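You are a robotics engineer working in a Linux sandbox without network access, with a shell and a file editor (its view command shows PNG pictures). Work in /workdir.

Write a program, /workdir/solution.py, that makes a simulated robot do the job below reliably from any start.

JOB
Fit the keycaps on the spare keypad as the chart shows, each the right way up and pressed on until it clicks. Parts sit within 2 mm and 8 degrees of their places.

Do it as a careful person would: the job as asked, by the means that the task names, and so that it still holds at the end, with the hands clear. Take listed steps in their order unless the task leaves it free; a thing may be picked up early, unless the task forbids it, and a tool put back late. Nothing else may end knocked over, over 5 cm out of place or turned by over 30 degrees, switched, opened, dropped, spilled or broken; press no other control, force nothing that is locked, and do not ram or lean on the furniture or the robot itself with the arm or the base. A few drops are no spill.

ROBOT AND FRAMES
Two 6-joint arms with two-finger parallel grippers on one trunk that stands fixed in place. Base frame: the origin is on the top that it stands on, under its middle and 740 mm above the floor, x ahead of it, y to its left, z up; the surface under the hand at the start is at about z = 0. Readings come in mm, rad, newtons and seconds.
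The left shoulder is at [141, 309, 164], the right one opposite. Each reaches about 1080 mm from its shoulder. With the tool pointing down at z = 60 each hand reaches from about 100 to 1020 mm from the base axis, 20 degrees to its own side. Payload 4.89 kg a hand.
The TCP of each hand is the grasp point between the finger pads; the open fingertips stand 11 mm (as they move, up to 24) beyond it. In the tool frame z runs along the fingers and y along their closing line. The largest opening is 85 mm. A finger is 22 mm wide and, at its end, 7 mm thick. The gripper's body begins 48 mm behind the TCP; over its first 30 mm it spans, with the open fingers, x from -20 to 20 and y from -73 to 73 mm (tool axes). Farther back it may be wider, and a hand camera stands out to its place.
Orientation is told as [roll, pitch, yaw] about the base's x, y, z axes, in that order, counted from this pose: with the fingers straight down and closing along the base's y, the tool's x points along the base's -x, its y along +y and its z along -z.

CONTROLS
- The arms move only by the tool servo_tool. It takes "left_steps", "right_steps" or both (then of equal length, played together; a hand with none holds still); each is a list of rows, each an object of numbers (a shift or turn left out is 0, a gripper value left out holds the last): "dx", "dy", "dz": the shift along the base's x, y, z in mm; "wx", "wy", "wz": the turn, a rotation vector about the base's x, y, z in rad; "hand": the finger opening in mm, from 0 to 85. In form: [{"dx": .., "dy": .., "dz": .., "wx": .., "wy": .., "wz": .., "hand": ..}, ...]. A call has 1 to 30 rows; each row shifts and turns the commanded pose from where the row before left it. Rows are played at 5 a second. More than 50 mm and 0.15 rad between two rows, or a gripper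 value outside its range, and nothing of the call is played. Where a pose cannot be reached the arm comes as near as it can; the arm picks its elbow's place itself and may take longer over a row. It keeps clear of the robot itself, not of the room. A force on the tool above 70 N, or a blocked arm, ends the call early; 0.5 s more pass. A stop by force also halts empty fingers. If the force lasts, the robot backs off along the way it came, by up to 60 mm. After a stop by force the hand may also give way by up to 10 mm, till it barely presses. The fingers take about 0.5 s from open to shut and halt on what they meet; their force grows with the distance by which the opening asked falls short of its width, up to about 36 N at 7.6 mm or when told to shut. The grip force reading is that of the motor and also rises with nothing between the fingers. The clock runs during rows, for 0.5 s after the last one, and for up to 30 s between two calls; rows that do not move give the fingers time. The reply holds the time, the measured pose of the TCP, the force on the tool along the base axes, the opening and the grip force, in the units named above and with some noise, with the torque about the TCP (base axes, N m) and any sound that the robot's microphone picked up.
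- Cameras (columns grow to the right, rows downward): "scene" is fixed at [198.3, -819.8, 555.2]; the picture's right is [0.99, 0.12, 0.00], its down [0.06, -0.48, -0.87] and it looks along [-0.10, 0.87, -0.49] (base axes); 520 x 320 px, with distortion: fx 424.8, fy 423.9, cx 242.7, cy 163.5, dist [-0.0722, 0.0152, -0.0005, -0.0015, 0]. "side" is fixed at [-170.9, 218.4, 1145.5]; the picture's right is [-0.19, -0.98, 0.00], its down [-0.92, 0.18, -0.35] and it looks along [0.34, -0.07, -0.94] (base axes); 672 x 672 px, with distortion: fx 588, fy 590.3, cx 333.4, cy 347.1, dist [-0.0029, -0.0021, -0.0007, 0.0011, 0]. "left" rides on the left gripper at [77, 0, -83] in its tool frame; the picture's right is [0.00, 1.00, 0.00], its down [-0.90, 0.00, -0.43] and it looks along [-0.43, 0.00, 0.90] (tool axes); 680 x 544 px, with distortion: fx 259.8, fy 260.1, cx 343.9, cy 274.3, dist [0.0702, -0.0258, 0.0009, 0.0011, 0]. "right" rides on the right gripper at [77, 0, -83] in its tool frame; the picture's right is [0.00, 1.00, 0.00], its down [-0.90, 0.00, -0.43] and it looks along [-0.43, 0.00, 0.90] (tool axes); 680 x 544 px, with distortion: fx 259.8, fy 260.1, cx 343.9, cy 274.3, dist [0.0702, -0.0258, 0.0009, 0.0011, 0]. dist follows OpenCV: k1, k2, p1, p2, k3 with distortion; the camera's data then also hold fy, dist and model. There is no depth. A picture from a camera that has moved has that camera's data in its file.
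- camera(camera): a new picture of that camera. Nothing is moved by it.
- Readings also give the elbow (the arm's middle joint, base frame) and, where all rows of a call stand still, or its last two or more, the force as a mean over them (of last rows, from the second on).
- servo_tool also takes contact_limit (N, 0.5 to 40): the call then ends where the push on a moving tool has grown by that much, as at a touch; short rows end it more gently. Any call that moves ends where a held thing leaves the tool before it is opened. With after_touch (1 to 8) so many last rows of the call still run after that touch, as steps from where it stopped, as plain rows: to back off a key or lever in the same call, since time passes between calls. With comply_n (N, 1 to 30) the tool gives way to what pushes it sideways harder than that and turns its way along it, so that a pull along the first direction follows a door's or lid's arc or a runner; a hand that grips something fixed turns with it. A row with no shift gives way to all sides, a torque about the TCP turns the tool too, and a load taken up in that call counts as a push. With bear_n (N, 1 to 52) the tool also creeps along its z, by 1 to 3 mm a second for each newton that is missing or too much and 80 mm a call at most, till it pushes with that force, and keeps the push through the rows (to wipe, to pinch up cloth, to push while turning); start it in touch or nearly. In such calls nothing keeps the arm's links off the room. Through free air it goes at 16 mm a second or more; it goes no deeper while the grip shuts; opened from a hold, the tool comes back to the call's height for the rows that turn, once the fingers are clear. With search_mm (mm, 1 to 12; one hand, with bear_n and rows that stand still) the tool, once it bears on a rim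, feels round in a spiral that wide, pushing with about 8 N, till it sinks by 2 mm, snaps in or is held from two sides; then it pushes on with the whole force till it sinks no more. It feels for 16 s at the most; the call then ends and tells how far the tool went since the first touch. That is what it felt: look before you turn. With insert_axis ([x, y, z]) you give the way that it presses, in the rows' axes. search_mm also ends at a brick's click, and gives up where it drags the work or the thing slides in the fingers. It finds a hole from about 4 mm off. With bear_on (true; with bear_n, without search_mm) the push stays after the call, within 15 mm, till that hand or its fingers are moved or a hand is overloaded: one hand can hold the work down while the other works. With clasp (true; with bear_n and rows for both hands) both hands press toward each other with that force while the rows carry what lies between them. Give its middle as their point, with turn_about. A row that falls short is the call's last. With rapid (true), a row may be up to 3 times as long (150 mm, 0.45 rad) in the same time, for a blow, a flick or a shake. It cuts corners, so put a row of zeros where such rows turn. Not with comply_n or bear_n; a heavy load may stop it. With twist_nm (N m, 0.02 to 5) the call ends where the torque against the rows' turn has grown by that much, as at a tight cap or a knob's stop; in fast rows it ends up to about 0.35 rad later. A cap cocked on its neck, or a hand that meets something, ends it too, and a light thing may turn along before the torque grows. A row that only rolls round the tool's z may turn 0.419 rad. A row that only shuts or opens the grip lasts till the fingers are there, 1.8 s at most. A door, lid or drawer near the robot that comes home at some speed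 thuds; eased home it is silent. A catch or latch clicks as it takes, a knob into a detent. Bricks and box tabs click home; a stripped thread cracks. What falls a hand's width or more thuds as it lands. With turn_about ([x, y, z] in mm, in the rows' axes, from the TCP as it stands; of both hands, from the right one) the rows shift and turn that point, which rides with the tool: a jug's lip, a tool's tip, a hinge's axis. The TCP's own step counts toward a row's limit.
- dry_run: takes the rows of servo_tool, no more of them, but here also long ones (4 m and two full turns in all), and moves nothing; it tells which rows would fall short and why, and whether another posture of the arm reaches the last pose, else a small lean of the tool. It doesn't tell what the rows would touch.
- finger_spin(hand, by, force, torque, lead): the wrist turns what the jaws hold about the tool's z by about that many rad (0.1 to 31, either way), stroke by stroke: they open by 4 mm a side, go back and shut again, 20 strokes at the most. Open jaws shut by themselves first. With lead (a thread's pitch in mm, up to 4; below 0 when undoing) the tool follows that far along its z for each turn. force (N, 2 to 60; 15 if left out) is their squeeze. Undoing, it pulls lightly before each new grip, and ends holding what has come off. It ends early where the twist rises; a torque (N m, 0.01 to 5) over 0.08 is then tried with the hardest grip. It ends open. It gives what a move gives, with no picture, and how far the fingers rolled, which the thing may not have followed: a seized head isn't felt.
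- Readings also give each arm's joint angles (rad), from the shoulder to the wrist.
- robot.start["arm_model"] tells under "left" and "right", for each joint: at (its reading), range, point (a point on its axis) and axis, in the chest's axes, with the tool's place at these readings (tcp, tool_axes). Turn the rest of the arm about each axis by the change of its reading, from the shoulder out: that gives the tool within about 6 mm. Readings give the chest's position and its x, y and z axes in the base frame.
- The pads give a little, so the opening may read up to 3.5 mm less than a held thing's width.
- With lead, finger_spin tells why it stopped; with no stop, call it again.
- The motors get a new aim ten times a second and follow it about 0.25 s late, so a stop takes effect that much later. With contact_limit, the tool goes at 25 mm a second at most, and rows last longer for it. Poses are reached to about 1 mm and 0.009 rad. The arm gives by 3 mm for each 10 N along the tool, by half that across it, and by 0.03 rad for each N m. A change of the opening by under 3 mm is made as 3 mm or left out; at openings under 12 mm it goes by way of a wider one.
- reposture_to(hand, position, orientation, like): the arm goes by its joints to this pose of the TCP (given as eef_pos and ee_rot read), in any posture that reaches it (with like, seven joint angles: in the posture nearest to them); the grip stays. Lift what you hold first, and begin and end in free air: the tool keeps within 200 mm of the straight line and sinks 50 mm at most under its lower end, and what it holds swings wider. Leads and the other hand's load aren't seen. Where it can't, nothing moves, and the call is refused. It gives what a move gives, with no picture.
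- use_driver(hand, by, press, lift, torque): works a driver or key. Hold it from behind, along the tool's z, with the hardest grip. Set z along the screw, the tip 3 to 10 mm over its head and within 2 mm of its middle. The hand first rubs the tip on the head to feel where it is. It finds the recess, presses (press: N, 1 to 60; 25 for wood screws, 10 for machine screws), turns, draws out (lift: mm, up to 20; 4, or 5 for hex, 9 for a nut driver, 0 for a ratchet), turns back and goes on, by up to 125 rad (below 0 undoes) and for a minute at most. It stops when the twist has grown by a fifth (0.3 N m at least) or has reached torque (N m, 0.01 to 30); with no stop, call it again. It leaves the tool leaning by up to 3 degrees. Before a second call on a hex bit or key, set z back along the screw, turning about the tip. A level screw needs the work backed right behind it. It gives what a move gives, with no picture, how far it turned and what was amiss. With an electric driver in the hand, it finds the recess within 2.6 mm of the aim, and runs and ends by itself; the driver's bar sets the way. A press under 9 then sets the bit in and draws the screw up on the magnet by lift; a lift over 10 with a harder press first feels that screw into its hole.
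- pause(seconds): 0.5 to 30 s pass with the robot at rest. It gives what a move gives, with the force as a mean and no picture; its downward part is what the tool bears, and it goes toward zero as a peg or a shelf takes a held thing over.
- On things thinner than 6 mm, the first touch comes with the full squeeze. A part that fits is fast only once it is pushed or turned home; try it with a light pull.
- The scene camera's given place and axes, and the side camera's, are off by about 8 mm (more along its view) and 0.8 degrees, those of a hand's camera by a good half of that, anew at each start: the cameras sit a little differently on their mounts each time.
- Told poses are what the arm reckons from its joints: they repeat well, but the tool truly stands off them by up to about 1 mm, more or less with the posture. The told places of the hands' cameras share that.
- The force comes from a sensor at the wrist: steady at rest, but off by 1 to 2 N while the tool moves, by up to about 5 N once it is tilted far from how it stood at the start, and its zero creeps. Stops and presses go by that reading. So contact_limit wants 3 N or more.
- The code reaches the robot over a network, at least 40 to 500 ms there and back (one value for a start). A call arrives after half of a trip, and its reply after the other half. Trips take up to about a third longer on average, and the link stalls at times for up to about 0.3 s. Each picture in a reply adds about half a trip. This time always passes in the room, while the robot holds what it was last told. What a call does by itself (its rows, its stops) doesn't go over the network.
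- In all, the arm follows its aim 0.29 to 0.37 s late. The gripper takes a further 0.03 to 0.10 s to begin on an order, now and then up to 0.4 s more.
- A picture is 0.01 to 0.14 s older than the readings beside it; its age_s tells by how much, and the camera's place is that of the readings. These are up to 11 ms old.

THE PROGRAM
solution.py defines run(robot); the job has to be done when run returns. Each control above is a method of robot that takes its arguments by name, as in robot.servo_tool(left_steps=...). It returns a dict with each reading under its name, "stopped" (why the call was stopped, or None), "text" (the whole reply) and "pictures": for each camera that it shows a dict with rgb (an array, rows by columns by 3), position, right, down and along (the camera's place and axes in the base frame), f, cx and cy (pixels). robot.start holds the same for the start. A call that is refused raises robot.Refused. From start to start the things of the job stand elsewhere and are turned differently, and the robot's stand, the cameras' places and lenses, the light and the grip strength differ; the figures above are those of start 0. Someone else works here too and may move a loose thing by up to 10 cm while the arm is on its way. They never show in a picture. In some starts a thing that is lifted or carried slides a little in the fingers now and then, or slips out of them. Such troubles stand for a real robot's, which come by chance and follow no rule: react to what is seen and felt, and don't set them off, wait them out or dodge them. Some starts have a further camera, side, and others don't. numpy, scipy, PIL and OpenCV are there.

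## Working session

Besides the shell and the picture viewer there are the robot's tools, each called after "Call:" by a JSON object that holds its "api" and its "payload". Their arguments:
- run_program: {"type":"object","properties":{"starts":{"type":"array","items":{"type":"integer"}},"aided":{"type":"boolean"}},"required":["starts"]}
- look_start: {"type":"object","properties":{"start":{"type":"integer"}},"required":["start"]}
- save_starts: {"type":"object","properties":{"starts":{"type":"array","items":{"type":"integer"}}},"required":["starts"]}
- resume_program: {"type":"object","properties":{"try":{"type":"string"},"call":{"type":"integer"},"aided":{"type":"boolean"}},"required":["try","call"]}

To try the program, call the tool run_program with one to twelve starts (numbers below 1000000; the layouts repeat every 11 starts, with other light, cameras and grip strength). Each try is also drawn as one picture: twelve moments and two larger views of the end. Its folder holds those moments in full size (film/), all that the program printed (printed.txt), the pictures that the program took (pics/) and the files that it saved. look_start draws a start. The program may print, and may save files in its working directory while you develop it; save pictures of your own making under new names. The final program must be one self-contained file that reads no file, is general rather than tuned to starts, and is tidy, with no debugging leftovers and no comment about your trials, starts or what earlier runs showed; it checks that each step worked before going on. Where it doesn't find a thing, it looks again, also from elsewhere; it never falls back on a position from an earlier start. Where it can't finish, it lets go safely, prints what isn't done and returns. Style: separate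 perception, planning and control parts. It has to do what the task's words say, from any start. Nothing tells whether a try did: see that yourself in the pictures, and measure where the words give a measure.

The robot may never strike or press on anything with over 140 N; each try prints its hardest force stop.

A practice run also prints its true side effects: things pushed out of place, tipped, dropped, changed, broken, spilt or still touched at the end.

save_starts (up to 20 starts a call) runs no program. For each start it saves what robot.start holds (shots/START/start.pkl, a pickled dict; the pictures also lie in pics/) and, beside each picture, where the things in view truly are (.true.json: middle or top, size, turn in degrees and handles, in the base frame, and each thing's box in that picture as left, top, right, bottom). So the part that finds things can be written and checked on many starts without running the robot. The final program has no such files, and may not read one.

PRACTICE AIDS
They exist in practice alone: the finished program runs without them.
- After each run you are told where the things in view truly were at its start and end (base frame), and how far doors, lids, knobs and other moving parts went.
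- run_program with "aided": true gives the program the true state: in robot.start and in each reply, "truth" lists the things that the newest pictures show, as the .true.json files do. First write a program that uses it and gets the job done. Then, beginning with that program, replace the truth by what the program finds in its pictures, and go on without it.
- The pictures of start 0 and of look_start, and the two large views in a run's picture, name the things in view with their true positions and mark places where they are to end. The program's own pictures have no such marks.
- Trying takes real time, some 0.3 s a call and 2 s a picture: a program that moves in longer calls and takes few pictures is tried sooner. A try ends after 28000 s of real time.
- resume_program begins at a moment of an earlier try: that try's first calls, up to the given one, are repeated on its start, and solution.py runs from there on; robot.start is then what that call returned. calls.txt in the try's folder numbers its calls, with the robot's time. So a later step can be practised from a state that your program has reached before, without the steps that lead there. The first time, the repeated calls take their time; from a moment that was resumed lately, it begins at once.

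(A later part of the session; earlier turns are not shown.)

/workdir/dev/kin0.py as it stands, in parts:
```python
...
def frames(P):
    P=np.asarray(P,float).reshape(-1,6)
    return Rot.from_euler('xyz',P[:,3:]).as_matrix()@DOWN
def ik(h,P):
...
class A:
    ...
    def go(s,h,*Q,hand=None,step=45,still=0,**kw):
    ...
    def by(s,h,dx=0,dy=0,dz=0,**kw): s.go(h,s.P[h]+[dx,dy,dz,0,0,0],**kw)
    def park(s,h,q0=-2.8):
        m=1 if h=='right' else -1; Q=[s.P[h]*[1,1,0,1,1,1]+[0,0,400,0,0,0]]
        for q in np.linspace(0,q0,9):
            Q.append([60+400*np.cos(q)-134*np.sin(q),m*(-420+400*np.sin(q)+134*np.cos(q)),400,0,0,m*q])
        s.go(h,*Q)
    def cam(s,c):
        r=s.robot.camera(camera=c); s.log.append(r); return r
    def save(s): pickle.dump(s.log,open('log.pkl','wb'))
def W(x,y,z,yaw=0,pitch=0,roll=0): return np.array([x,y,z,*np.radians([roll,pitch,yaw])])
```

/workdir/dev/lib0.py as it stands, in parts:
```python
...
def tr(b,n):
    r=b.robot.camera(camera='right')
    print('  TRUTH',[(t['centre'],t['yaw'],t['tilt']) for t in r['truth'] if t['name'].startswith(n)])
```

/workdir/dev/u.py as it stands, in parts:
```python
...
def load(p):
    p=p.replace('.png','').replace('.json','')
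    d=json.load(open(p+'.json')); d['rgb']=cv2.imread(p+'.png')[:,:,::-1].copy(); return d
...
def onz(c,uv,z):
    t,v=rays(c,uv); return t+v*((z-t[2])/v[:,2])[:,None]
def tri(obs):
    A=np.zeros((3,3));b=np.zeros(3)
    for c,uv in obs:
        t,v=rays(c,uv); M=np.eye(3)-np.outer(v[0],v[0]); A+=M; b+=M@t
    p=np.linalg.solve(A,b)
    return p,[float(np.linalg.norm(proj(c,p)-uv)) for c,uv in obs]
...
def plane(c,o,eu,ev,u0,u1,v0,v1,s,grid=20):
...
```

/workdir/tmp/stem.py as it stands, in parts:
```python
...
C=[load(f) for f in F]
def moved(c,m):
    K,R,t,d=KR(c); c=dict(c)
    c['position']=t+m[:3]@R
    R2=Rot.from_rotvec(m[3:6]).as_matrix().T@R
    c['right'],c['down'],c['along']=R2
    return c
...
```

Call:
{"api": "run_program", "payload": {"starts": [0]}}

```text
start 0: the program ran to its end; ended at 56 s after 456 calls; force stops 0; side effects: none; picture: runs/007_start0/film.png
truly, at the start (base frame, mm): seven keycap middle [26.0, -231.0, 7.0], turned -1.0 degrees; eight keycap middle [-2.0, 303.0, 7.0], turned 102.0 degrees; nine keycap middle [87.0, -132.0, 7.0], turned -67.0 degrees; four keycap middle [186.0, 197.0, 7.0], turned 109.0 degrees; five keycap middle [139.0, -181.0, 7.0], turned -116.0 degrees; six keycap middle [30.0, 154.0, 7.0], turned 24.0 degrees; one keycap middle [218.0, 266.0, 7.0], turned 125.0 degrees; two keycap middle [67.0, -309.0, 7.0], turned 55.0 degrees; three keycap middle [82.0, 201.0, 7.0], turned -124.0 degrees; clear keycap middle [243.0, 98.0, 7.0], turned 63.0 degrees; delete keycap middle [68.0, -252.0, 7.0], turned 99.0 degrees; double zero keycap middle [130.0, -235.0, 7.0], turned 112.0 degrees; zero keycap middle [345.0, 274.0, 7.0], turned -27.0 degrees; enter keycap middle [234.0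, -254.0, 7.0], turned -150.0 degrees; keypad chart middle [449.0, -80.0, 133.0], turned -105.0 degrees
truly, at the end (base frame, mm): seven keycap middle [26.0, -231.0, 7.0], turned -1.0 degrees; eight keycap middle [-2.0, 303.0, 7.0], turned 102.0 degrees; nine keycap middle [87.0, -132.0, 7.0], turned -67.0 degrees; four keycap middle [186.0, 197.0, 7.0], turned 109.0 degrees; five keycap middle [139.0, -181.0, 7.0], turned -116.0 degrees; six keycap middle [30.0, 154.0, 7.0], turned 24.0 degrees; one keycap middle [218.0, 266.0, 7.0], turned 125.0 degrees; two keycap middle [67.0, -309.0, 7.0], turned 55.0 degrees; three keycap middle [82.0, 201.0, 7.0], turned -124.0 degrees; clear keycap middle [243.0, 98.0, 7.0], turned 63.0 degrees; delete keycap middle [68.0, -252.0, 7.0], turned 99.0 degrees; double zero keycap middle [130.0, -235.0, 7.0], turned 112.0 degrees; zero keycap middle [345.0, 274.0, 7.0], turned -27.0 degrees; enter keycap middle [234.0, -254.0, 7.0], turned -150.0 degrees; keypad chart middle [449.0, -80.0, 133.0], turned -105.0 degrees
hort: row 2, 3, 30 (row 2: joint 6 at its end (1 is at the shoulder); short by 1.0 mm and 0.227 rad; no clear posture reaches the last pose from here; it does with the tool turned by [0.506, 0.105, -0.105] rad about the base axes)
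1 right hand would fall short: row 22, 23, 24, 25, 26, 27, 28, 29, 30 (row 22: the arm would meet the other arm; short by 8.0 mm and 0.0 rad; no clear posture reaches the last pose from here)
2 right hand would fall short: row 22, 23, 24, 25, 26, 27, 28, 29, 30 (row 22: the arm would meet the robot's body; short by 4.0 mm and 0.0 rad; no clear posture reaches the last pose from here; it does with the tool turned by [-0.157, 0.209, 0.0] rad about the base axes)
0 right hand would fall short: row 23, 24, 25, 26, 27, 28, 29, 30 (row 23: the arm would meet the robot's body; short by 8.0 mm and 0.0 rad; no clear posture reaches the last pose from here)
1 right hand would fall short: row 15, 16, 17, 18, 19, 20, 21, 22, 23, 24, 25, 26, 27, 28, 29, 30 (row 15: the arm would meet the robot's body; short by 4.0 mm and 0.0 rad; no clear posture reaches the last pose from here)
2 right hand would fall short: row 4, 5, 6, 7, 8, 9, 10, 11, 12, 13, 14, 15, 16, 17, 18, 19, 20, 21, 22, 23, 24, 25, 26, 27, 28, 29, 30 (row 4: the arm would meet the robot's body; short by 36.0 mm and 0.0 rad; no clear posture reaches the last pose from here; it does with the tool turned by [-0.052, -0.262, 0.0] rad about the base axes)
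0 right hand would fall short: row 22, 23, 24, 25, 26, 27, 28, 29, 30 (row 22: the arm would meet the robot's body; short by 10.0 mm and 0.0 rad; no clear posture reaches the last pose from here)
1 right hand would fall short: row 14, 15, 16, 17, 18, 19, 20, 21, 22, 23, 24, 25, 26, 27, 28, 29, 30 (row 14: the arm would meet the other arm; short by 4.0 mm and 0.0 rad; no clear posture reaches the last pose from here)
2 every row is in reach
0 right hand would fall short: row 22, 23, 24, 25, 26, 27, 28, 29, 30 (row 22: the arm would meet the robot's body; short by 8.0 mm and 0.0 rad; no clear posture reaches the last pose from here)
1 right hand would fall short: row 16, 17, 18, 19, 20, 21, 22, 23, 24, 25, 26, 27, 28, 29, 30 (row 16: the arm would meet the robot's body; short by 10.0 mm and 0.0 rad; no clear posture reaches the last pose from here)
2 right hand would fall short: row 23, 24, 25, 26, 27, 28, 29, 30 (row 23: the arm would meet the robot's body; short by 8.0 mm and 0.0 rad; another posture of the arm reaches the last pose)
```

```bash
cd /workdir; cut -c1-300 runs/007_start0/printed.txt
```

```text
go l [-272.   680.3  400. ] [  0.   0. 160.] err [ 0.   0.2 -0.7] [-0.003 -0.002 -0.004] F [-0.3, 0.0, 0.1] w 85.1 0.0 {} 10.1
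[-2.801, -0.208, 0.0, 1.621, 1.415, 1.567, -0.005] [[-2.8   -0.206 -0.     1.618  1.412  1.571  0.   ]]
go r [250. -20. 300.] [0. 0. 0.] err [-0.5 -0.4 -0.1] [ 0.    -0.002  0.   ] F [0.9, 0.5, -0.1] w 85.1 0.0 {} 12.0
go r [250. -20. 200.] [-10.  15.  30.] err [-0.2 -0.4  0.1] [ 0.001 -0.002  0.   ] F [0.0, 1.1, 0.3] w 32.5 0.0 {} 13.7
[0.866, 0.079, 0.0, 1.824, 1.599, 1.649, 0.33] [[0.865 0.079 0.    1.822 1.598 1.649 0.33 ]]
go r [250. -20. 200.] [0. 0. 0.] err [ 0.3 -0.4  0.1] [0.002 0.004 0.   ] F [-0.1, 0.7, 0.1] w 32.5 0.0 {} 15.4
108.00271677970886
0 right hand would fall short: row 29, 30 (row 29: the arm would meet the robot's body; short by 8.0 mm and 0.0 rad; no clear posture reaches the last pose from here; it does with the tool turned by [-0.262, 0.0, 0.0] rad about the base axes)
1 right hand would fall short: row 17, 18, 19, 20, 21, 22, 23, 24, 25, 26, 27, 28, 29, 30 (row 17: the arm would meet the other arm; short by 7.0 mm and 0.0 rad; no clear posture reaches the last pose from here)
2 right hand would fall short: row 23, 24, 25, 26, 27, 28, 29, 30 (row 23: the arm would meet the robot's body; short by 6.0 mm and 0.0 rad; another posture of the arm reaches the last pose)
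0 right hand would fall short: row 21, 22, 23, 24, 25, 26, 27, 28, 29, 30 (row 21: the arm would meet the robot's body; short by 6.0 mm and 0.0 rad; another posture of the arm reaches the last pose)
1 right hand would fall short: row 20, 21, 22, 23, 24, 25, 26, 27, 28, 29, 30 (row 20: the arm would meet the other arm; short by 10.0 mm and 0.0 rad; no clear posture reaches the last pose from here)
2 right hand would fall short: row 4, 5, 6, 7, 8, 9, 28, 29, 30 (row 4: the arm would meet the robot's body; short by 45.0 mm and 0.0 rad; no clear posture reaches the last pose from here; it does with the tool turned by [-0.052, -0.262, 0.0] rad about the base axes)
0 right hand would fall short: row 28, 29, 30 (row 28: the arm would meet the robot's body; short by 7.0 mm and 0.0 rad; no clear posture reaches the last pose from here)
1 right hand would fall short: row 16, 17, 18, 19, 20, 21, 22, 23, 24, 25, 26, 27, 28, 29, 30 (row 16: the arm would meet the robot's body; short by 9.0 mm and 0.0 rad; no clear posture reaches the last pose from here)
2 right hand would fall short: row 26, 27, 28, 29, 30 (row 26: the arm would meet the robot's body; short by 4.0 mm and 0.0 rad; no clear posture reaches the last pose from here; it does with the tool turned by [-0.262, 0.035, 0.0] rad about the base axes)
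0 right hand would fall short: row 4, 5, 6, 7, 8, 9, 10, 11, 24, 25, 26, 27, 28, 29, 30 (row 4: the arm would meet the robot's body; short by 34.0 mm and 0.035 rad; no clear posture reaches the last pose from here)
1 right hand would fall short: row 16, 17, 18, 19, 20, 21, 22, 23, 24, 25, 26, 27, 28, 29, 30 (row 16: the arm would meet the robot's body; short by 4.0 mm and 0.0 rad; no clear posture reaches the last pose from here)
2 right hand would fall short: row 27, 28, 29, 30 (row 27: the arm would meet the robot's body; short by 9.0 mm and 0.0 rad; no clear posture reaches the last pose from here; it does with the tool turned by [-0.035, -0.262, 0.0] rad about the base axes)
0 right hand would fall short: row 23, 24, 25, 26, 27, 28, 29, 30 (row 23: the arm would meet the robot's body; short by 5.0 mm and 0.0 rad; no clear posture reaches the last pose from here)
1 right hand would fall short: row 24, 25, 26, 27, 28, 29, 30 (row 24: the arm would meet the other arm; short by 9.0 mm and 0.0 rad; no clear posture reaches the last pose from here)
2 right hand would fall short: row 4, 5, 6, 7, 8, 9, 25, 26, 27, 28, 29, 30 (row 4: the arm would meet the robot's body; short by 41.0 mm and 0.0 rad; no clear posture reaches the last pose from here; it does with the tool turned by [-0.227, -0.122, 0.0] rad about the base axes)
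0 right hand would fall short: row 24, 25, 26, 27, 28, 29, 30 (row 24: the arm would meet the robot's body; short by 7.0 mm and 0.0 rad; no clear posture reaches the last pose from here)
1 right hand would fall short: row 23, 24, 25, 26, 27, 28, 29, 30 (row 23: the arm would meet the other arm; short by 4.0 mm and 0.0 rad; no clear posture reaches the last pose from here)
2 right hand would fall short: row 29, 30 (row 29: the arm would meet the robot's body; short by 8.0 mm and 0.0 rad; no clear posture reaches the last pose from here; it does with the tool turned by [0.105, -0.209, 0.105] rad about the base axes)
0 right hand would fall short: row 2, 3, 30 (row 2: joint 6 at its end (1 is at the shoulder); short by 1.0 mm and 0.227 rad; no clear posture reaches the last pose from here; it does with the tool turned by [0.506, 0.105, -0.105] rad about the base axes)
1 right hand would fall short: row 22, 23, 24, 25, 26, 27, 28, 29, 30 (row 22: the arm would meet the other arm; short by 8.0 mm and 0.0 rad; no clear posture reaches the last pose from here)
2 right hand would fall short: row 22, 23, 24, 25, 26, 27, 28, 29, 30 (row 22: the arm would meet the robot's body; short by 4.0 mm and 0.0 rad; no clear posture reaches the last pose from here; it does with the tool turned by [-0.157, 0.209, 0.0] rad about the base axes)
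0 right hand would fall short: row 23, 24, 25, 26, 27, 28, 29, 30 (row 23: the arm would meet the robot's body; short by 8.0 mm and 0.0 rad; no clear posture reaches the last pose from here)
1 right hand would fall short: row 15, 16, 17, 18, 19, 20, 21, 22, 23, 24, 25, 26, 27, 28, 29, 30 (row 15: the arm would meet the robot's body; short by 4.0 mm and 0.0 rad; no clear posture reaches the last pose from here)
2 right hand would fall short: row 4, 5, 6, 7, 8, 9, 10, 11, 12, 13, 14, 15, 16, 17, 18, 19, 20, 21, 22, 23, 24, 25, 26, 27, 28, 29, 30 (row 4: the arm would meet the robot's body; short by 36.0 mm and 0.0 rad; no clear posture reaches the last pose from here; it does with the tool turned by [-0.052
0 right hand would fall short: row 22, 23, 24, 25, 26, 27, 28, 29, 30 (row 22: the arm would meet the robot's body; short by 10.0 mm and 0.0 rad; no clear posture reaches the last pose from here)
1 right hand would fall short: row 14, 15, 16, 17, 18, 19, 20, 21, 22, 23, 24, 25, 26, 27, 28, 29, 30 (row 14: the arm would meet the other arm; short by 4.0 mm and 0.0 rad; no clear posture reaches the last pose from here)
2 every row is in reach
0 right hand would fall short: row 22, 23, 24, 25, 26, 27, 28, 29, 30 (row 22: the arm would meet the robot's body; short by 8.0 mm and 0.0 rad; no clear posture reaches the last pose from here)
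1 right hand would fall short: row 16, 17, 18, 19, 20, 21, 22, 23, 24, 25, 26, 27, 28, 29, 30 (row 16: the arm would meet the robot's body; short by 10.0 mm and 0.0 rad; no clear posture reaches the last pose from here)
2 right hand would fall short: row 23, 24, 25, 26, 27, 28, 29, 30 (row 23: the arm would meet the robot's body; short by 8.0 mm and 0.0 rad; another posture of the arm reaches the last pose)
```

```bash
cd /workdir; cat > tmp/pr.py <<'EOF'
import re,pickle,numpy as np
exec(open('dev/lib0.py').read()); exec(open('dev/kin0.py').read())
np.set_printoptions(precision=1,suppress=True,linewidth=200)
PP,out=pickle.load(open('runs/007_start0/probe.pkl','rb'))
D=[]
for kind,P,d,n0,t in out:
    m=re.search(r'short: row ([\d, ]+) \(row \d+: ([^;]*); short by ([\d.]+)',t)
    if not m: D.append((kind,P+np.r_[d*26,0,0,0,0],'free')); continue
    rows=[int(x) for x in m.group(1).split(',')]
    if rows[0]<=n0+1: continue
    s=(rows[0]-n0)*7.5-float(m.group(3))+1.9
    D.append((kind,P+np.r_[d/7.5*s,0,0,0,0],m.group(2)))
def segd(p,a,b):
    ab=b-a; t=np.clip(((p-a)@ab)/(ab@ab),0,1); return np.linalg.norm(p-a-t[:,None]*ab,axis=1)
def boxd(p,c,h):
    q=np.abs(p-c)-h; return np.linalg.norm(np.maximum(q,0),axis=1)+np.minimum(q.max(1),0)
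def boxpts(x,y,z,st=6):
    g=[np.linspace(a,b,max(2,int(np.ceil((b-a)/st))+1)) for a,b in (x,y,z)]
    return np.stack(np.meshgrid(*g),-1).reshape(-1,3)
an=np.linspace(0,2*np.pi,24)
TOOL={'fing':boxpts((-11,11),(-24,24),(-14,24)),'link':np.vstack([boxpts((-20,20),(-30,30),(-80,-14)),boxpts((-10,10),(-67,67),(-72,-55)),boxpts((-10,10),(-48,48),(-55,-16))]),
 'body':np.array([[38*np.cos(a),38*np.sin(a),z] for a in an for z in range(-190,-95,6)]),
 'cam':boxpts((-12,12),(-12,12),(-12,12))@Rot.from_euler('y',-25.5,degrees=True).as_matrix().T+[82,0,-94],'box':boxpts((-58,-32),(-19,19),(-115,-78))}
oc=ik('left',PP['left'])[2]
if __name__=='__main__':
  from collections import defaultdict
  S=defaultdict(list)
  for kind,P,why in D:
    q,ok,c=ik('right',P); R=frames(P)[0]
    parts={k:(v@R.T+P[:3],0) for k,v in TOOL.items()}
    for k in ('w3','w2','w1','fo','el','up','sh'): parts[k]=(np.linspace(c[k][0][0],c[k][1][0],40),c[k][2])
    res=[]
    for k,(p,r) in parts.items():
        res.append((segd(p,np.array([0,0,98.]),np.array([-160,0,760.])).min()-r-20,k,'pole'))
        res.append((boxd(p,np.array([-25,0,89]),np.array([100,28,9])).min()-r,k,'plate'))
        res.append((segd(p,np.array([0,0,0.]),np.array([0,0,20.])).min()-r-50,k,'foot'))
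        for o in ('col','sh','up'):
            res.append((segd(p,oc[o][0][0],oc[o][1][0]).min()-r-oc[o][2],k,'L'+o))
            if k not in('el','up','sh','fo'): res.append((segd(p,c[o][0][0],c[o][1][0]).min()-r-c[o][2],k,'R'+o))
        if k in TOOL: res.append((segd(p,c['fo'][0][0],c['fo'][1][0]).min()-r-38,k,'Rfo'))
    res.sort()
    S[(kind,res[0][1],res[0][2],why[-10:])].append(res[0][0])
  for k in sorted(S): print(k,len(S[k]),np.sort(S[k]).round().astype(int))
EOF
python3 tmp/pr.py
```

```text
(0, 'box', 'pole', "bot's body") 12 [-8 -8 -8 -8 -8 -8 -7 -7 -6 -6 -5 -4]
(0, 'cam', 'plate', "bot's body") 2 [-8 -2]
(0, 'cam', 'pole', "bot's body") 21 [-5 -4 -4 -4 -4 -4 -4 -3 -3 -3 -3 -3 -3 -3 -3 -2 -2 -1 -1  0  0]
(0, 'fing', 'foot', "bot's body") 1 [-5]
(0, 'fing', 'plate', "bot's body") 14 [-9 -7 -7 -7 -7 -7 -7 -7 -7 -7 -7 -7 -7 -5]
(0, 'fing', 'pole', "bot's body") 1 [-7]
(0, 'link', 'foot', "bot's body") 2 [-1  1]
(0, 'link', 'plate', "bot's body") 48 [-9 -9 -9 -9 -9 -9 -9 -9 -7 -7 -7 -7 -7 -7 -7 -7 -7 -7 -7 -7 -7 -7 -7 -7 -7 -7 -7 -7 -7 -7 -7 -7 -7 -7 -6 -6 -6 -6 -6 -6 -6 -5 -5 -5 -2  1  1  4]
(0, 'link', 'pole', "bot's body") 15 [-8 -7 -6 -6 -6 -5 -4 -3 -3 -2 -2 -1 -1  0  1]
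(0, 'w2', 'pole', "bot's body") 15 [-11  -2  -2   5   6   7   7   8   9   9   9  10  10  11  11]
(1, 'box', 'Lcol', ' other arm') 35 [ 3  3  4  5  6  8  9  9 10 10 10 11 11 11 11 11 12 12 12 12 12 12 12 12 13 13 13 14 14 15 15 17 17 17 18]
(1, 'box', 'Lcol', "bot's body") 4 [28 28 28 30]
(1, 'box', 'Lsh', ' other arm') 2 [18 20]
(1, 'cam', 'Lcol', ' other arm') 16 [ 7  9 12 13 14 14 14 15 15 15 15 16 17 17 19 20]
(1, 'cam', 'Lcol', "bot's body") 3 [26 27 34]
(1, 'cam', 'Lsh', ' other arm') 2 [19 24]
(1, 'fing', 'Lcol', ' other arm') 5 [ 7  8 11 13 16]
(1, 'link', 'Lcol', ' other arm') 52 [-3 -1 -1  0  2  2  2  3  3  3  5  6  7  8  9  9  9  9 10 10 10 11 11 11 13 13 13 13 13 14 14 14 15 15 15 15 15 15 16 16 16 16 17 17 17 17 18 19 19 21 21 23]
(1, 'link', 'Lcol', "bot's body") 28 [ 8 13 15 15 15 16 16 21 22 22 23 25 26 26 27 29 30 30 30 31 33 33 33 34 34 35 36 37]
(1, 'w2', 'Lup', "bot's body") 1 [10]
(2, 'body', 'Rfo', ' shoulder)') 1 [107]
(2, 'box', 'Rsh', "bot's body") 4 [19 19 20 23]
(2, 'cam', 'Rfo', 'free') 1 [80]
(2, 'cam', 'Rsh', "bot's body") 15 [ 6 13 15 16 17 18 20 20 21 22 22 23 23 23 26]
(2, 'cam', 'Rsh', 'free') 4 [15 28 30 46]
(2, 'fing', 'Rsh', "bot's body") 4 [16 20 24 26]
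(2, 'fing', 'Rsh', 'free') 8 [48 49 54 55 57 59 60 68]
(2, 'link', 'Rsh', "bot's body") 10 [ 6  7 21 24 24 26 26 28 28 28]
(2, 'link', 'Rsh', 'free') 17 [31 34 34 34 34 35 36 36 36 38 39 41 44 45 57 76 85]
(2, 'link', 'Rsh', 'is posture') 1 [0]
(2, 'w1', 'Rcol', "bot's body") 61 [36 36 36 36 36 36 36 36 36 36 36 36 36 37 37 37 37 37 37 37 37 37 37 37 37 37 37 38 38 38 38 38 38 38 38 38 38 38 38 38 38 38 38 38 39 39 39 39 39 39 39 39 39 39 39 39 39 39 39 40 40]
(2, 'w1', 'Rcol', 'free') 1 [43]
(2, 'w2', 'Rup', "bot's body") 7 [34 34 36 36 37 38 40]
```

```bash
cd /workdir; cat > dev/e4.py <<'EOF'
def run(robot):
    b=A(robot); h='right'
    b.park('left')
    b.go(h,W(260,-10,300),W(200,150,130),hand=34)
    b.go(h,W(186,197,70,-71)); b.cam(h)
    b.go(h,W(186,197,31.4,-71)); b.cam(h)
    b.by(h,hand=0); b.cam(h)
    b.by(h,dz=50); b.cam(h)
    k=np.array([167.6,-8.34]); p=k+[12.5,37.5]
    b.go(h,W(186,100,81,10),W(*p,72,90)); tr(b,'four')
    b.by(h,dz=-20,step=1,contact_limit=4); tr(b,'four')
    for i in range(12):
        b.by(h,dz=-1,still=2)
    tr(b,'four')
    b.by(h,hand=26,still=2)
    b.by(h,dz=30); tr(b,'four')
    b.go(h,W(200,150,100),hand=34)
    b.go(h,W(218,266,70,-55)); b.cam(h)
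    b.go(h,W(218,266,31.4,-55)); b.cam(h)
    b.by(h,hand=0); b.cam(h)
    b.by(h,dz=50); b.cam(h)
    p=k+[-12.5,37.5]
    b.go(h,W(186,100,81,10),W(*p,72,90)); tr(b,'one')
    b.by(h,dz=-20,step=1,contact_limit=4); tr(b,'one')
    b.by(h,hand=26,still=2); tr(b,'one')
    b.by(h,dz=15); b.by(h,hand=0); tr(b,'one')
    b.by(h,dz=-25,step=1,contact_limit=4); tr(b,'one')
    for i in range(14):
        b.by(h,dz=-1,still=2)
    b.by(h,dz=30); tr(b,'one')
    b.save()
EOF
cat dev/lib0.py dev/kin0.py dev/e4.py > solution.py
```

```text
(no output)
```

Call:
{"api": "run_program", "payload": {"starts": [0], "aided": true}}

```text
start 0: the program ran to its end; ended at 92 s after 67 calls; force stops 0; side effects: none; picture: runs/008_start0/film.png
truly, at the start (base frame, mm): seven keycap middle [26.0, -231.0, 7.0], turned -1.0 degrees; eight keycap middle [-2.0, 303.0, 7.0], turned 102.0 degrees; nine keycap middle [87.0, -132.0, 7.0], turned -67.0 degrees; four keycap middle [186.0, 197.0, 7.0], turned 109.0 degrees; five keycap middle [139.0, -181.0, 7.0], turned -116.0 degrees; six keycap middle [30.0, 154.0, 7.0], turned 24.0 degrees; one keycap middle [218.0, 266.0, 7.0], turned 125.0 degrees; two keycap middle [67.0, -309.0, 7.0], turned 55.0 degrees; three keycap middle [82.0, 201.0, 7.0], turned -124.0 degrees; clear keycap middle [243.0, 98.0, 7.0], turned 63.0 degrees; delete keycap middle [68.0, -252.0, 7.0], turned 99.0 degrees; double zero keycap middle [130.0, -235.0, 7.0], turned 112.0 degrees; zero keycap middle [345.0, 274.0, 7.0], turned -27.0 degrees; enter keycap middle [234.0, -254.0, 7.0], turned -150.0 degrees; keypad chart middle [449.0, -80.0, 133.0], turned -105.0 degrees
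truly, at the end (base frame, mm): seven keycap middle [26.0, -231.0, 7.0], turned -1.0 degrees; eight keycap middle [-2.0, 303.0, 7.0], turned 102.0 degrees; nine keycap middle [87.0, -132.0, 7.0], turned -67.0 degrees; four keycap middle [181.0, 30.0, 33.0], turned -90.0 degrees; five keycap middle [139.0, -181.0, 7.0], turned -116.0 degrees; six keycap middle [30.0, 154.0, 7.0], turned 24.0 degrees; one keycap middle [156.0, 30.0, 33.0], turned -92.0 degrees; two keycap middle [67.0, -309.0, 7.0], turned 55.0 degrees; three keycap middle [82.0, 201.0, 7.0], turned -124.0 degrees; clear keycap middle [243.0, 98.0, 7.0], turned 63.0 degrees; delete keycap middle [68.0, -252.0, 7.0], turned 99.0 degrees; double zero keycap middle [130.0, -235.0, 7.0], turned 112.0 degrees; zero keycap middle [345.0, 274.0, 7.0], turned -27.0 degrees; enter keycap middle [234.0, -254.0, 7.0], turned -150.0 degrees; keypad chart middle [449.0, -80.0, 133.0], turned -105.0 degrees
6.3 0.1 {} 66.5
  TRUTH [([155.0, 30.0, 34.0], -92.0, 0)]
go r [155.1  29.2  80.2] [ 0.  0. 90.] err [-0.2  0.7  0. ] [-0.003  0.    -0.004] F [0.2, 0.3, -0.5] w 26.3 0.1 {} 67.5
go r [155.1  29.2  80.2] [ 0.  0. 90.] err [-0.1  0.9  0.4] [-0.003  0.    -0.004] F [-0.3, 0.0, -0.1] w 0.0 29.2 {} 68.6
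  TRUTH [([155.0, 30.0, 34.0], -92.0, 0)]
go r [155.1  29.2  55.2] [ 0.  0. 90.] err [-0.2  1.3  9.3] [-0.003  0.    -0.004] F [0.3, 0.0, 1.0] w 0.0 26.1 {'stopped in row 18 (right hand)': 'the force on the tool changed by as much as was asked; the commanded pose now lies on the '} 72.9
  TRUTH [([155.0, 30.0, 34.0], -92.0, 0)]
go r [155.1  29.2  63.5] [ 0.  0. 90.] err [-0.1  1.3  0.9] [-0.003  0.    -0.004] F [0.0, -0.2, 3.5] w 0.0 25.6 {} 74.4
go r [155.1  29.2  62.5] [ 0.  0. 90.] err [-0.1  1.3  1.8] [-0.003  0.002 -0.004] F [-0.5, -1.1, 6.1] w 0.0 26.2 {} 75.7
go r [155.1  29.2  61.5] [ 0.  0. 90.] err [0.  1.3 2.7] [-0.003  0.002 -0.004] F [-0.6, -1.8, 8.8] w 0.0 25.4 {} 77.0
go r [155.1  29.2  60.5] [ 0.  0. 90.] err [0.1 1.4 3.6] [-0.003  0.002 -0.004] F [-1.5, -2.8, 11.8] w 0.0 26.1 {} 78.2
go r [155.1  29.2  59.5] [ 0.  0. 90.] err [0.1 1.4 4.5] [-0.003  0.002 -0.004] F [-1.7, -3.2, 14.6] w 0.0 26.1 {} 79.5
go r [155.1  29.2  58.5] [ 0.  0. 90.] err [0.1 1.4 5.5] [-0.003  0.002 -0.004] F [-1.7, -3.3, 14.5] w 0.0 25.5 {} 80.8
go r [155.1  29.2  57.5] [ 0.  0. 90.] err [0.  1.3 6.5] [-0.003  0.002 -0.004] F [-1.8, -4.1, 17.1] w 0.0 25.9 {} 82.1
go r [155.1  29.2  56.5] [ 0.  0. 90.] err [0.  1.3 7.4] [-0.003  0.002 -0.004] F [-2.2, -4.5, 19.8] w 0.0 25.7 {} 83.4
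go r [155.1  29.2  55.5] [ 0.  0. 90.] err [0.1 1.3 7.6] [-0.003  0.002 -0.004] F [-2.5, -4.6, 20.2] w 0.0 26.1 {'heard': 'snap'} 84.7
go r [155.1  29.2  54.5] [ 0.  0. 90.] err [0.1 1.3 8.5] [-0.003  0.002 -0.004] F [-2.7, -4.9, 22.6] w 0.0 25.8 {} 86.0
go r [155.1  29.2  53.5] [ 0.  0. 90.] err [0.1 1.4 9.5] [-0.004  0.003 -0.004] F [-3.0, -5.6, 25.2] w 0.0 25.9 {} 87.3
go r [155.1  29.2  52.5] [ 0.  0. 90.] err [ 0.1  1.4 10.5] [-0.004  0.003 -0.004] F [-3.2, -6.1, 27.9] w 0.0 26.3 {} 88.6
go r [155.1  29.2  51.5] [ 0.  0. 90.] err [ 0.1  1.4 11.4] [-0.004  0.003 -0.004] F [-3.5, -6.9, 30.5] w 0.0 25.6 {} 89.9
go r [155.1  29.2  50.5] [ 0.  0. 90.] err [ 0.1  1.4 12.4] [-0.004  0.003 -0.004] F [-4.3, -7.4, 33.2] w 0.0 26.1 {} 91.2
go r [155.1  29.2  80.5] [ 0.  0. 90.] err [ 0.1  1.2 -0.2] [-0.004  0.    -0.004] F [0.0, 0.4, -0.6] w 0.0 28.9 {} 92.1
  TRUTH [([156.0, 30.0, 33.0], -92.0, 0)]
```

```bash
cd /workdir; cut -c1-200 runs/008_start0/printed.txt
```

```text
go l [-272.   680.3  400. ] [  0.   0. 160.] err [ 0.2 -0.2 -0.4] [-0.003 -0.002  0.001] F [0.3, 0.2, 0.3] w 85.1 0.0 {} 10.1
go r [200. 150. 130.] [0. 0. 0.] err [ 1.1  0.  -0.3] [-0.002  0.002  0.   ] F [-0.1, -0.2, 0.6] w 34.4 0.0 {} 13.9
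go r [186. 197.  70.] [  0.   0. -71.] err [0.9 0.4 0.3] [ 0.002  0.002 -0.003] F [0.0, 0.0, 0.5] w 34.4 0.0 {} 16.4
go r [186.  197.   31.4] [  0.   0. -71.] err [0.7 0.3 0. ] [ 0.002  0.002 -0.002] F [0.7, 0.3, 0.6] w 34.4 0.0 {} 17.6
go r [186.  197.   31.4] [  0.   0. -71.] err [0.1 0.  0. ] [ 0.002  0.002 -0.002] F [0.9, 0.4, 3.8] w 19.9 35.7 {} 19.7
go r [186.  197.   81.4] [  0.   0. -71.] err [-0.1 -0.3  0. ] [ 0.002  0.002 -0.002] F [0.1, 0.6, -0.1] w 19.9 36.0 {} 20.9
go r [180.1  29.2  72. ] [ 0.  0. 90.] err [-0.3  0.  -0.2] [0.    0.003 0.   ] F [-0.3, 0.8, 0.1] w 19.9 35.7 {} 25.9
  TRUTH [([180.0, 30.0, 47.0], -90.0, 0)]
go r [180.1  29.2  52. ] [ 0.  0. 90.] err [-0.1  0.   6.9] [ 0.     0.003 -0.002] F [0.0, -0.4, 0.7] w 19.9 36.1 {'stopped in row 15 (right hand)': 'the force on the tool changed by as much as was as
  TRUTH [([181.0, 30.0, 34.0], -90.0, 0)]
go r [180.1  29.2  57.9] [ 0.  0. 90.] err [-0.1  0.   1. ] [ 0.     0.003 -0.002] F [0.1, -0.7, 3.0] w 19.9 35.8 {} 31.1
go r [180.1  29.2  56.9] [ 0.  0. 90.] err [0.  0.  1.9] [ 0.     0.003 -0.002] F [0.0, -1.3, 5.8] w 19.9 36.1 {} 32.4
go r [180.1  29.2  55.9] [ 0.  0. 90.] err [0.1 0.  2.8] [ 0.     0.005 -0.002] F [-1.0, -1.8, 8.5] w 19.9 35.9 {} 33.7
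go r [180.1  29.2  54.9] [ 0.  0. 90.] err [0.1 0.1 3.8] [ 0.     0.005 -0.002] F [-1.1, -2.3, 11.2] w 19.9 36.3 {} 35.0
go r [180.1  29.2  53.9] [ 0.  0. 90.] err [0.1 0.1 4.7] [ 0.     0.005 -0.002] F [-1.9, -3.3, 13.8] w 19.9 36.1 {} 36.3
go r [180.1  29.2  52.9] [ 0.  0. 90.] err [ 0.2 -0.1  4.7] [ 0.001  0.003 -0.002] F [-1.1, -4.0, 14.0] w 19.9 35.7 {'heard': 'snap'} 37.6
go r [180.1  29.2  51.9] [ 0.  0. 90.] err [ 0.2 -0.1  5.7] [0.001 0.005 0.   ] F [-2.0, -3.9, 16.9] w 19.9 35.8 {} 38.9
go r [180.1  29.2  50.9] [ 0.  0. 90.] err [ 0.2 -0.2  6.6] [0.001 0.003 0.   ] F [-2.7, -5.4, 20.2] w 19.9 35.9 {} 40.2
go r [180.1  29.2  49.9] [ 0.  0. 90.] err [ 0.2 -0.2  7.6] [ 0.     0.003 -0.002] F [-3.0, -5.6, 22.8] w 19.9 36.2 {} 41.5
go r [180.1  29.2  48.9] [ 0.  0. 90.] err [ 0.2 -0.2  8.6] [0.    0.003 0.   ] F [-3.3, -6.5, 25.1] w 19.9 35.5 {} 42.8
go r [180.1  29.2  47.9] [ 0.  0. 90.] err [ 0.2 -0.2  9.5] [ 0.     0.003 -0.002] F [-3.9, -6.9, 27.5] w 19.9 35.5 {} 44.1
go r [180.1  29.2  46.9] [ 0.  0. 90.] err [ 0.2 -0.2 10.4] [ 0.     0.003 -0.002] F [-4.2, -7.7, 30.4] w 19.9 35.1 {} 45.4
  TRUTH [([181.0, 30.0, 33.0], -90.0, 0)]
go r [180.1  29.2  46.9] [ 0.  0. 90.] err [ 0.2 -0.3 10.3] [ 0.     0.001 -0.002] F [0.3, 0.2, 0.4] w 26.3 0.1 {} 47.9
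go r [180.1  29.2  76.9] [ 0.  0. 90.] err [ 0.  -0.4 -0.1] [ 0.     0.001 -0.002] F [0.2, 0.2, -0.3] w 26.3 0.0 {} 48.8
  TRUTH [([181.0, 30.0, 33.0], -90.0, 0)]
go r [200. 150. 100.] [0. 0. 0.] err [-0.3  0.2 -0.2] [-0.002  0.    -0.002] F [0.0, 0.2, 0.2] w 34.4 0.0 {} 52.0
go r [218. 266.  70.] [  0.   0. -55.] err [ 0.2  0.9 -0.4] [ 0.004 -0.002 -0.001] F [0.2, 0.1, 0.2] w 34.4 0.0 {} 54.1
go r [218.  266.   31.4] [  0.   0. -55.] err [ 0.2  0.7 -0.6] [ 0.004 -0.001 -0.   ] F [0.2, 0.0, 0.4] w 34.4 0.0 {} 55.1
go r [218.  266.   31.4] [  0.   0. -55.] err [ 0.2  0.7 -0.1] [-0.004  0.004 -0.   ] F [0.2, 0.9, 1.7] w 19.9 36.1 {} 56.4
go r [218.  266.   81.4] [  0.   0. -55.] err [ 0.3  0.5 -0.3] [-0.004  0.004 -0.   ] F [0.7, 0.5, -0.2] w 19.9 35.3 {} 57.6
go r [155.1  29.2  72. ] [ 0.  0. 90.] err [0.1 0.7 0.1] [-0.004  0.    -0.002] F [0.6, 1.0, 0.1] w 19.9 35.9 {} 62.3
  TRUTH [([156.0, 31.0, 48.0], -90.0, 0)]
go r [155.1  29.2  52. ] [ 0.  0. 90.] err [-0.1  0.1 13.2] [-0.003  0.    -0.004] F [0.0, 0.1, 0.9] w 19.9 35.5 {'stopped in row 9 (right hand)': 'the force on the tool changed by as much as was aske
  TRUTH [([156.0, 30.0, 41.0], -90.0, 0)]
go r [155.1  29.2  65.2] [ 0.  0. 90.] err [0.  1.3 0. ] [-0.003  0.    -0.004] F [0.5, -0.2, 0.3] w 26.3 0.1 {} 66.5
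  TRUTH [([155.0, 30.0, 34.0], -92.0, 0)]
go r [155.1  29.2  80.2] [ 0.  0. 90.] err [-0.2  0.7  0. ] [-0.003  0.    -0.004] F [0.2, 0.3, -0.5] w 26.3 0.1 {} 67.5
go r [155.1  29.2  80.2] [ 0.  0. 90.] err [-0.1  0.9  0.4] [-0.003  0.    -0.004] F [-0.3, 0.0, -0.1] w 0.0 29.2 {} 68.6
  TRUTH [([155.0, 30.0, 34.0], -92.0, 0)]
go r [155.1  29.2  55.2] [ 0.  0. 90.] err [-0.2  1.3  9.3] [-0.003  0.    -0.004] F [0.3, 0.0, 1.0] w 0.0 26.1 {'stopped in row 18 (right hand)': 'the force on the tool changed by as much as was aske
  TRUTH [([155.0, 30.0, 34.0], -92.0, 0)]
go r [155.1  29.2  63.5] [ 0.  0. 90.] err [-0.1  1.3  0.9] [-0.003  0.    -0.004] F [0.0, -0.2, 3.5] w 0.0 25.6 {} 74.4
go r [155.1  29.2  62.5] [ 0.  0. 90.] err [-0.1  1.3  1.8] [-0.003  0.002 -0.004] F [-0.5, -1.1, 6.1] w 0.0 26.2 {} 75.7
go r [155.1  29.2  61.5] [ 0.  0. 90.] err [0.  1.3 2.7] [-0.003  0.002 -0.004] F [-0.6, -1.8, 8.8] w 0.0 25.4 {} 77.0
go r [155.1  29.2  60.5] [ 0.  0. 90.] err [0.1 1.4 3.6] [-0.003  0.002 -0.004] F [-1.5, -2.8, 11.8] w 0.0 26.1 {} 78.2
go r [155.1  29.2  59.5] [ 0.  0. 90.] err [0.1 1.4 4.5] [-0.003  0.002 -0.004] F [-1.7, -3.2, 14.6] w 0.0 26.1 {} 79.5
go r [155.1  29.2  58.5] [ 0.  0. 90.] err [0.1 1.4 5.5] [-0.003  0.002 -0.004] F [-1.7, -3.3, 14.5] w 0.0 25.5 {} 80.8
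go r [155.1  29.2  57.5] [ 0.  0. 90.] err [0.  1.3 6.5] [-0.003  0.002 -0.004] F [-1.8, -4.1, 17.1] w 0.0 25.9 {} 82.1
go r [155.1  29.2  56.5] [ 0.  0. 90.] err [0.  1.3 7.4] [-0.003  0.002 -0.004] F [-2.2, -4.5, 19.8] w 0.0 25.7 {} 83.4
go r [155.1  29.2  55.5] [ 0.  0. 90.] err [0.1 1.3 7.6] [-0.003  0.002 -0.004] F [-2.5, -4.6, 20.2] w 0.0 26.1 {'heard': 'snap'} 84.7
go r [155.1  29.2  54.5] [ 0.  0. 90.] err [0.1 1.3 8.5] [-0.003  0.002 -0.004] F [-2.7, -4.9, 22.6] w 0.0 25.8 {} 86.0
go r [155.1  29.2  53.5] [ 0.  0. 90.] err [0.1 1.4 9.5] [-0.004  0.003 -0.004] F [-3.0, -5.6, 25.2] w 0.0 25.9 {} 87.3
go r [155.1  29.2  52.5] [ 0.  0. 90.] err [ 0.1  1.4 10.5] [-0.004  0.003 -0.004] F [-3.2, -6.1, 27.9] w 0.0 26.3 {} 88.6
go r [155.1  29.2  51.5] [ 0.  0. 90.] err [ 0.1  1.4 11.4] [-0.004  0.003 -0.004] F [-3.5, -6.9, 30.5] w 0.0 25.6 {} 89.9
go r [155.1  29.2  50.5] [ 0.  0. 90.] err [ 0.1  1.4 12.4] [-0.004  0.003 -0.004] F [-4.3, -7.4, 33.2] w 0.0 26.1 {} 91.2
go r [155.1  29.2  80.5] [ 0.  0. 90.] err [ 0.1  1.2 -0.2] [-0.004  0.    -0.004] F [0.0, 0.4, -0.6] w 0.0 28.9 {} 92.1
  TRUTH [([156.0, 30.0, 33.0], -92.0, 0)]
```

```bash
cd /workdir; cat > tmp/t.py <<'EOF'
import sys; sys.path.insert(0,'dev'); sys.path.insert(0,'tmp')
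from u import *
from stem import moved,C
k,m,g,s=pickle.load(open('tmp/cal0.pkl','rb'))
a=plane(moved(C[0],m),(k[0],k[1],22),(0,-1,0),(1,0,0),-110,100,-100,80,4,10)
b=plane(moved(C[9],m),(k[0],k[1],3),(0,-1,0),(1,0,0),-110,100,-100,80,4,10)
save('tmp/a.png',np.hstack([a,b]))
# chart
c0=moved(load('shots/0/pics/000_right'),m); c1=moved(load('runs/003_start0/pics/003_right'),m); c2=moved(load('runs/003_start0/pics/005_right'),m)
for n,o in dict(bl=[(c0,(439,162)),(c1,(437,299))],br=[(c0,(94,55)),(c1,(181,238)),(c2,(797-680,269))],pbr=[(c0,(237,105)),(c1,(284,268)),(c2,(941-680,311))],ptr=[(c0,(103,266)),(c1,(225,460))],tl=[(c0,(460,411))]).items():
    if len(o)>1: print(n,tri(o))
    else: print(n,onz(o[0][0],o[0][1],265))
for s in range(20):
    d=pickle.load(open(f'shots/{s}/start.pkl','rb')); print(d['arm_model']['left']['point'][0],d['arm_model']['right']['point'][0],d['pictures']['left']['f'],d['pictures']['left']['cx'],d['pictures']['left']['dist'],d['pictures']['right']['cy'])
EOF
python3 tmp/t.py
```

```text
bl (array([409.49, 148.66,   5.6 ]), [0.20807690273552373, 0.14558131866615684])
br (array([ 302.22, -257.4 ,    4.63]), [2.041984398020553, 1.4307413725557492, 1.260793225637675])
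pbr (array([ 348.41, -104.81,   15.13]), [0.7262437177730279, 0.3873253610072353, 1.0950205125765269])
ptr (array([ 462.48, -129.67,  228.51]), [3.137317017270618, 1.9918972674190991])
tl [[552.27 100.1  265.  ]]
[60.0, 420.0, 0.0] [60.0, -420.0, 0.0] 259.8 343.9 [ 0.07 -0.03  0.    0.    0.  ] 274.3
[60.0, 420.0, 0.0] [60.0, -420.0, 0.0] 259.8 343.9 [ 0.07 -0.03  0.    0.    0.  ] 274.3
[60.0, 420.0, 0.0] [60.0, -420.0, 0.0] 259.8 343.9 [ 0.07 -0.03  0.    0.    0.  ] 274.3
[60.0, 420.0, 0.0] [60.0, -420.0, 0.0] 259.8 343.9 [ 0.07 -0.03  0.    0.    0.  ] 274.3
[60.0, 420.0, 0.0] [60.0, -420.0, 0.0] 259.8 343.9 [ 0.07 -0.03  0.    0.    0.  ] 274.3
[60.0, 420.0, 0.0] [60.0, -420.0, 0.0] 259.8 343.9 [ 0.07 -0.03  0.    0.    0.  ] 274.3
[60.0, 420.0, 0.0] [60.0, -420.0, 0.0] 259.8 343.9 [ 0.07 -0.03  0.    0.    0.  ] 274.3
[60.0, 420.0, 0.0] [60.0, -420.0, 0.0] 259.8 343.9 [ 0.07 -0.03  0.    0.    0.  ] 274.3
[60.0, 420.0, 0.0] [60.0, -420.0, 0.0] 259.8 343.9 [ 0.07 -0.03  0.    0.    0.  ] 274.3
[60.0, 420.0, 0.0] [60.0, -420.0, 0.0] 259.8 343.9 [ 0.07 -0.03  0.    0.    0.  ] 274.3
[60.0, 420.0, 0.0] [60.0, -420.0, 0.0] 259.8 343.9 [ 0.07 -0.03  0.    0.    0.  ] 274.3
[60.0, 420.0, 0.0] [60.0, -420.0, 0.0] 259.8 343.9 [ 0.07 -0.03  0.    0.    0.  ] 274.3
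[60.0, 420.0, 0.0] [60.0, -420.0, 0.0] 259.8 343.9 [ 0.07 -0.03  0.    0.    0.  ] 274.3
[60.0, 420.0, 0.0] [60.0, -420.0, 0.0] 259.8 343.9 [ 0.07 -0.03  0.    0.    0.  ] 274.3
[60.0, 420.0, 0.0] [60.0, -420.0, 0.0] 259.8 343.9 [ 0.07 -0.03  0.    0.    0.  ] 274.3
[60.0, 420.0, 0.0] [60.0, -420.0, 0.0] 259.8 343.9 [ 0.07 -0.03  0.    0.    0.  ] 274.3
[60.0, 420.0, 0.0] [60.0, -420.0, 0.0] 259.8 343.9 [ 0.07 -0.03  0.    0.    0.  ] 274.3
[60.0, 420.0, 0.0] [60.0, -420.0, 0.0] 259.8 343.9 [ 0.07 -0.03  0.    0.    0.  ] 274.3
[60.0, 420.0, 0.0] [60.0, -420.0, 0.0] 259.8 343.9 [ 0.07 -0.03  0.    0.    0.  ] 274.3
[60.0, 420.0, 0.0] [60.0, -420.0, 0.0] 259.8 343.9 [ 0.07 -0.03  0.    0.    0.  ] 274.3
```

View /workdir/tmp/a.png

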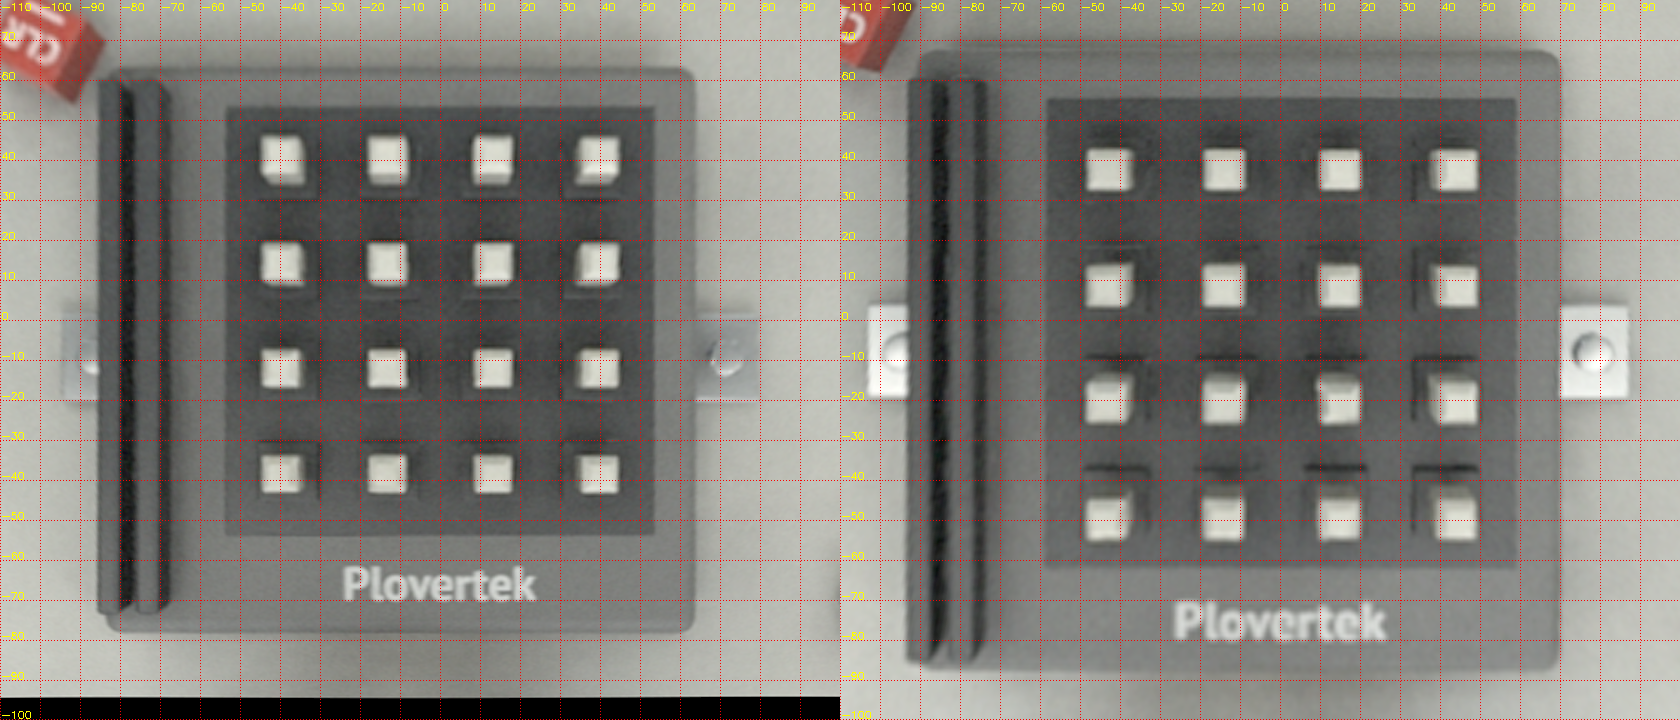

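```bash
cd /workdir; cat > tmp/t.py <<'EOF'
import sys; sys.path.insert(0,'dev'); sys.path.insert(0,'tmp')
from u import *
from stem import moved,C
k,m,g,s=pickle.load(open('tmp/cal0.pkl','rb'))
c0=moved(load('shots/0/pics/000_right'),m)
y=np.radians(-104.8); eu=np.array([np.cos(y),np.sin(y),0]); ev=np.array([-np.sin(y)*0.5,np.cos(y)*0.5,0.866])
a=plane(c0,(355.9,-54.4,5),eu,ev,-220,80,-10,310,3.2,20)
T=[]
for f,p,yaw in (('runs/008_start0/pics/',(186,197,14),109),('runs/008_start0/pics/',(218,266,14),125)):
    F=sorted(glob.glob(f+'*right.png'))
    for ff in F:
        c=moved(load(ff),m)
        if np.linalg.norm(np.array(c['position'])-p)<200 and np.linalg.norm(np.array(c['position'])[:2]-p[:2])>70 and np.linalg.norm(np.array(c['position'])[:2]-p[:2])<85:
            y=np.radians(yaw); T.append(cv2.resize(c['rgb'][250:360,290:400],None,fx=3,fy=3,interpolation=cv2.INTER_CUBIC))
print(len(T))
T=T[:6]+[T[0]*0]*(6-len(T[:6]))
b=np.vstack([np.hstack(T[i:i+2]) for i in (0,2,4)])
a=a[:990]
save('tmp/a.png',np.hstack([a,b]))
EOF
python3 tmp/t.py
```

```text
8
```

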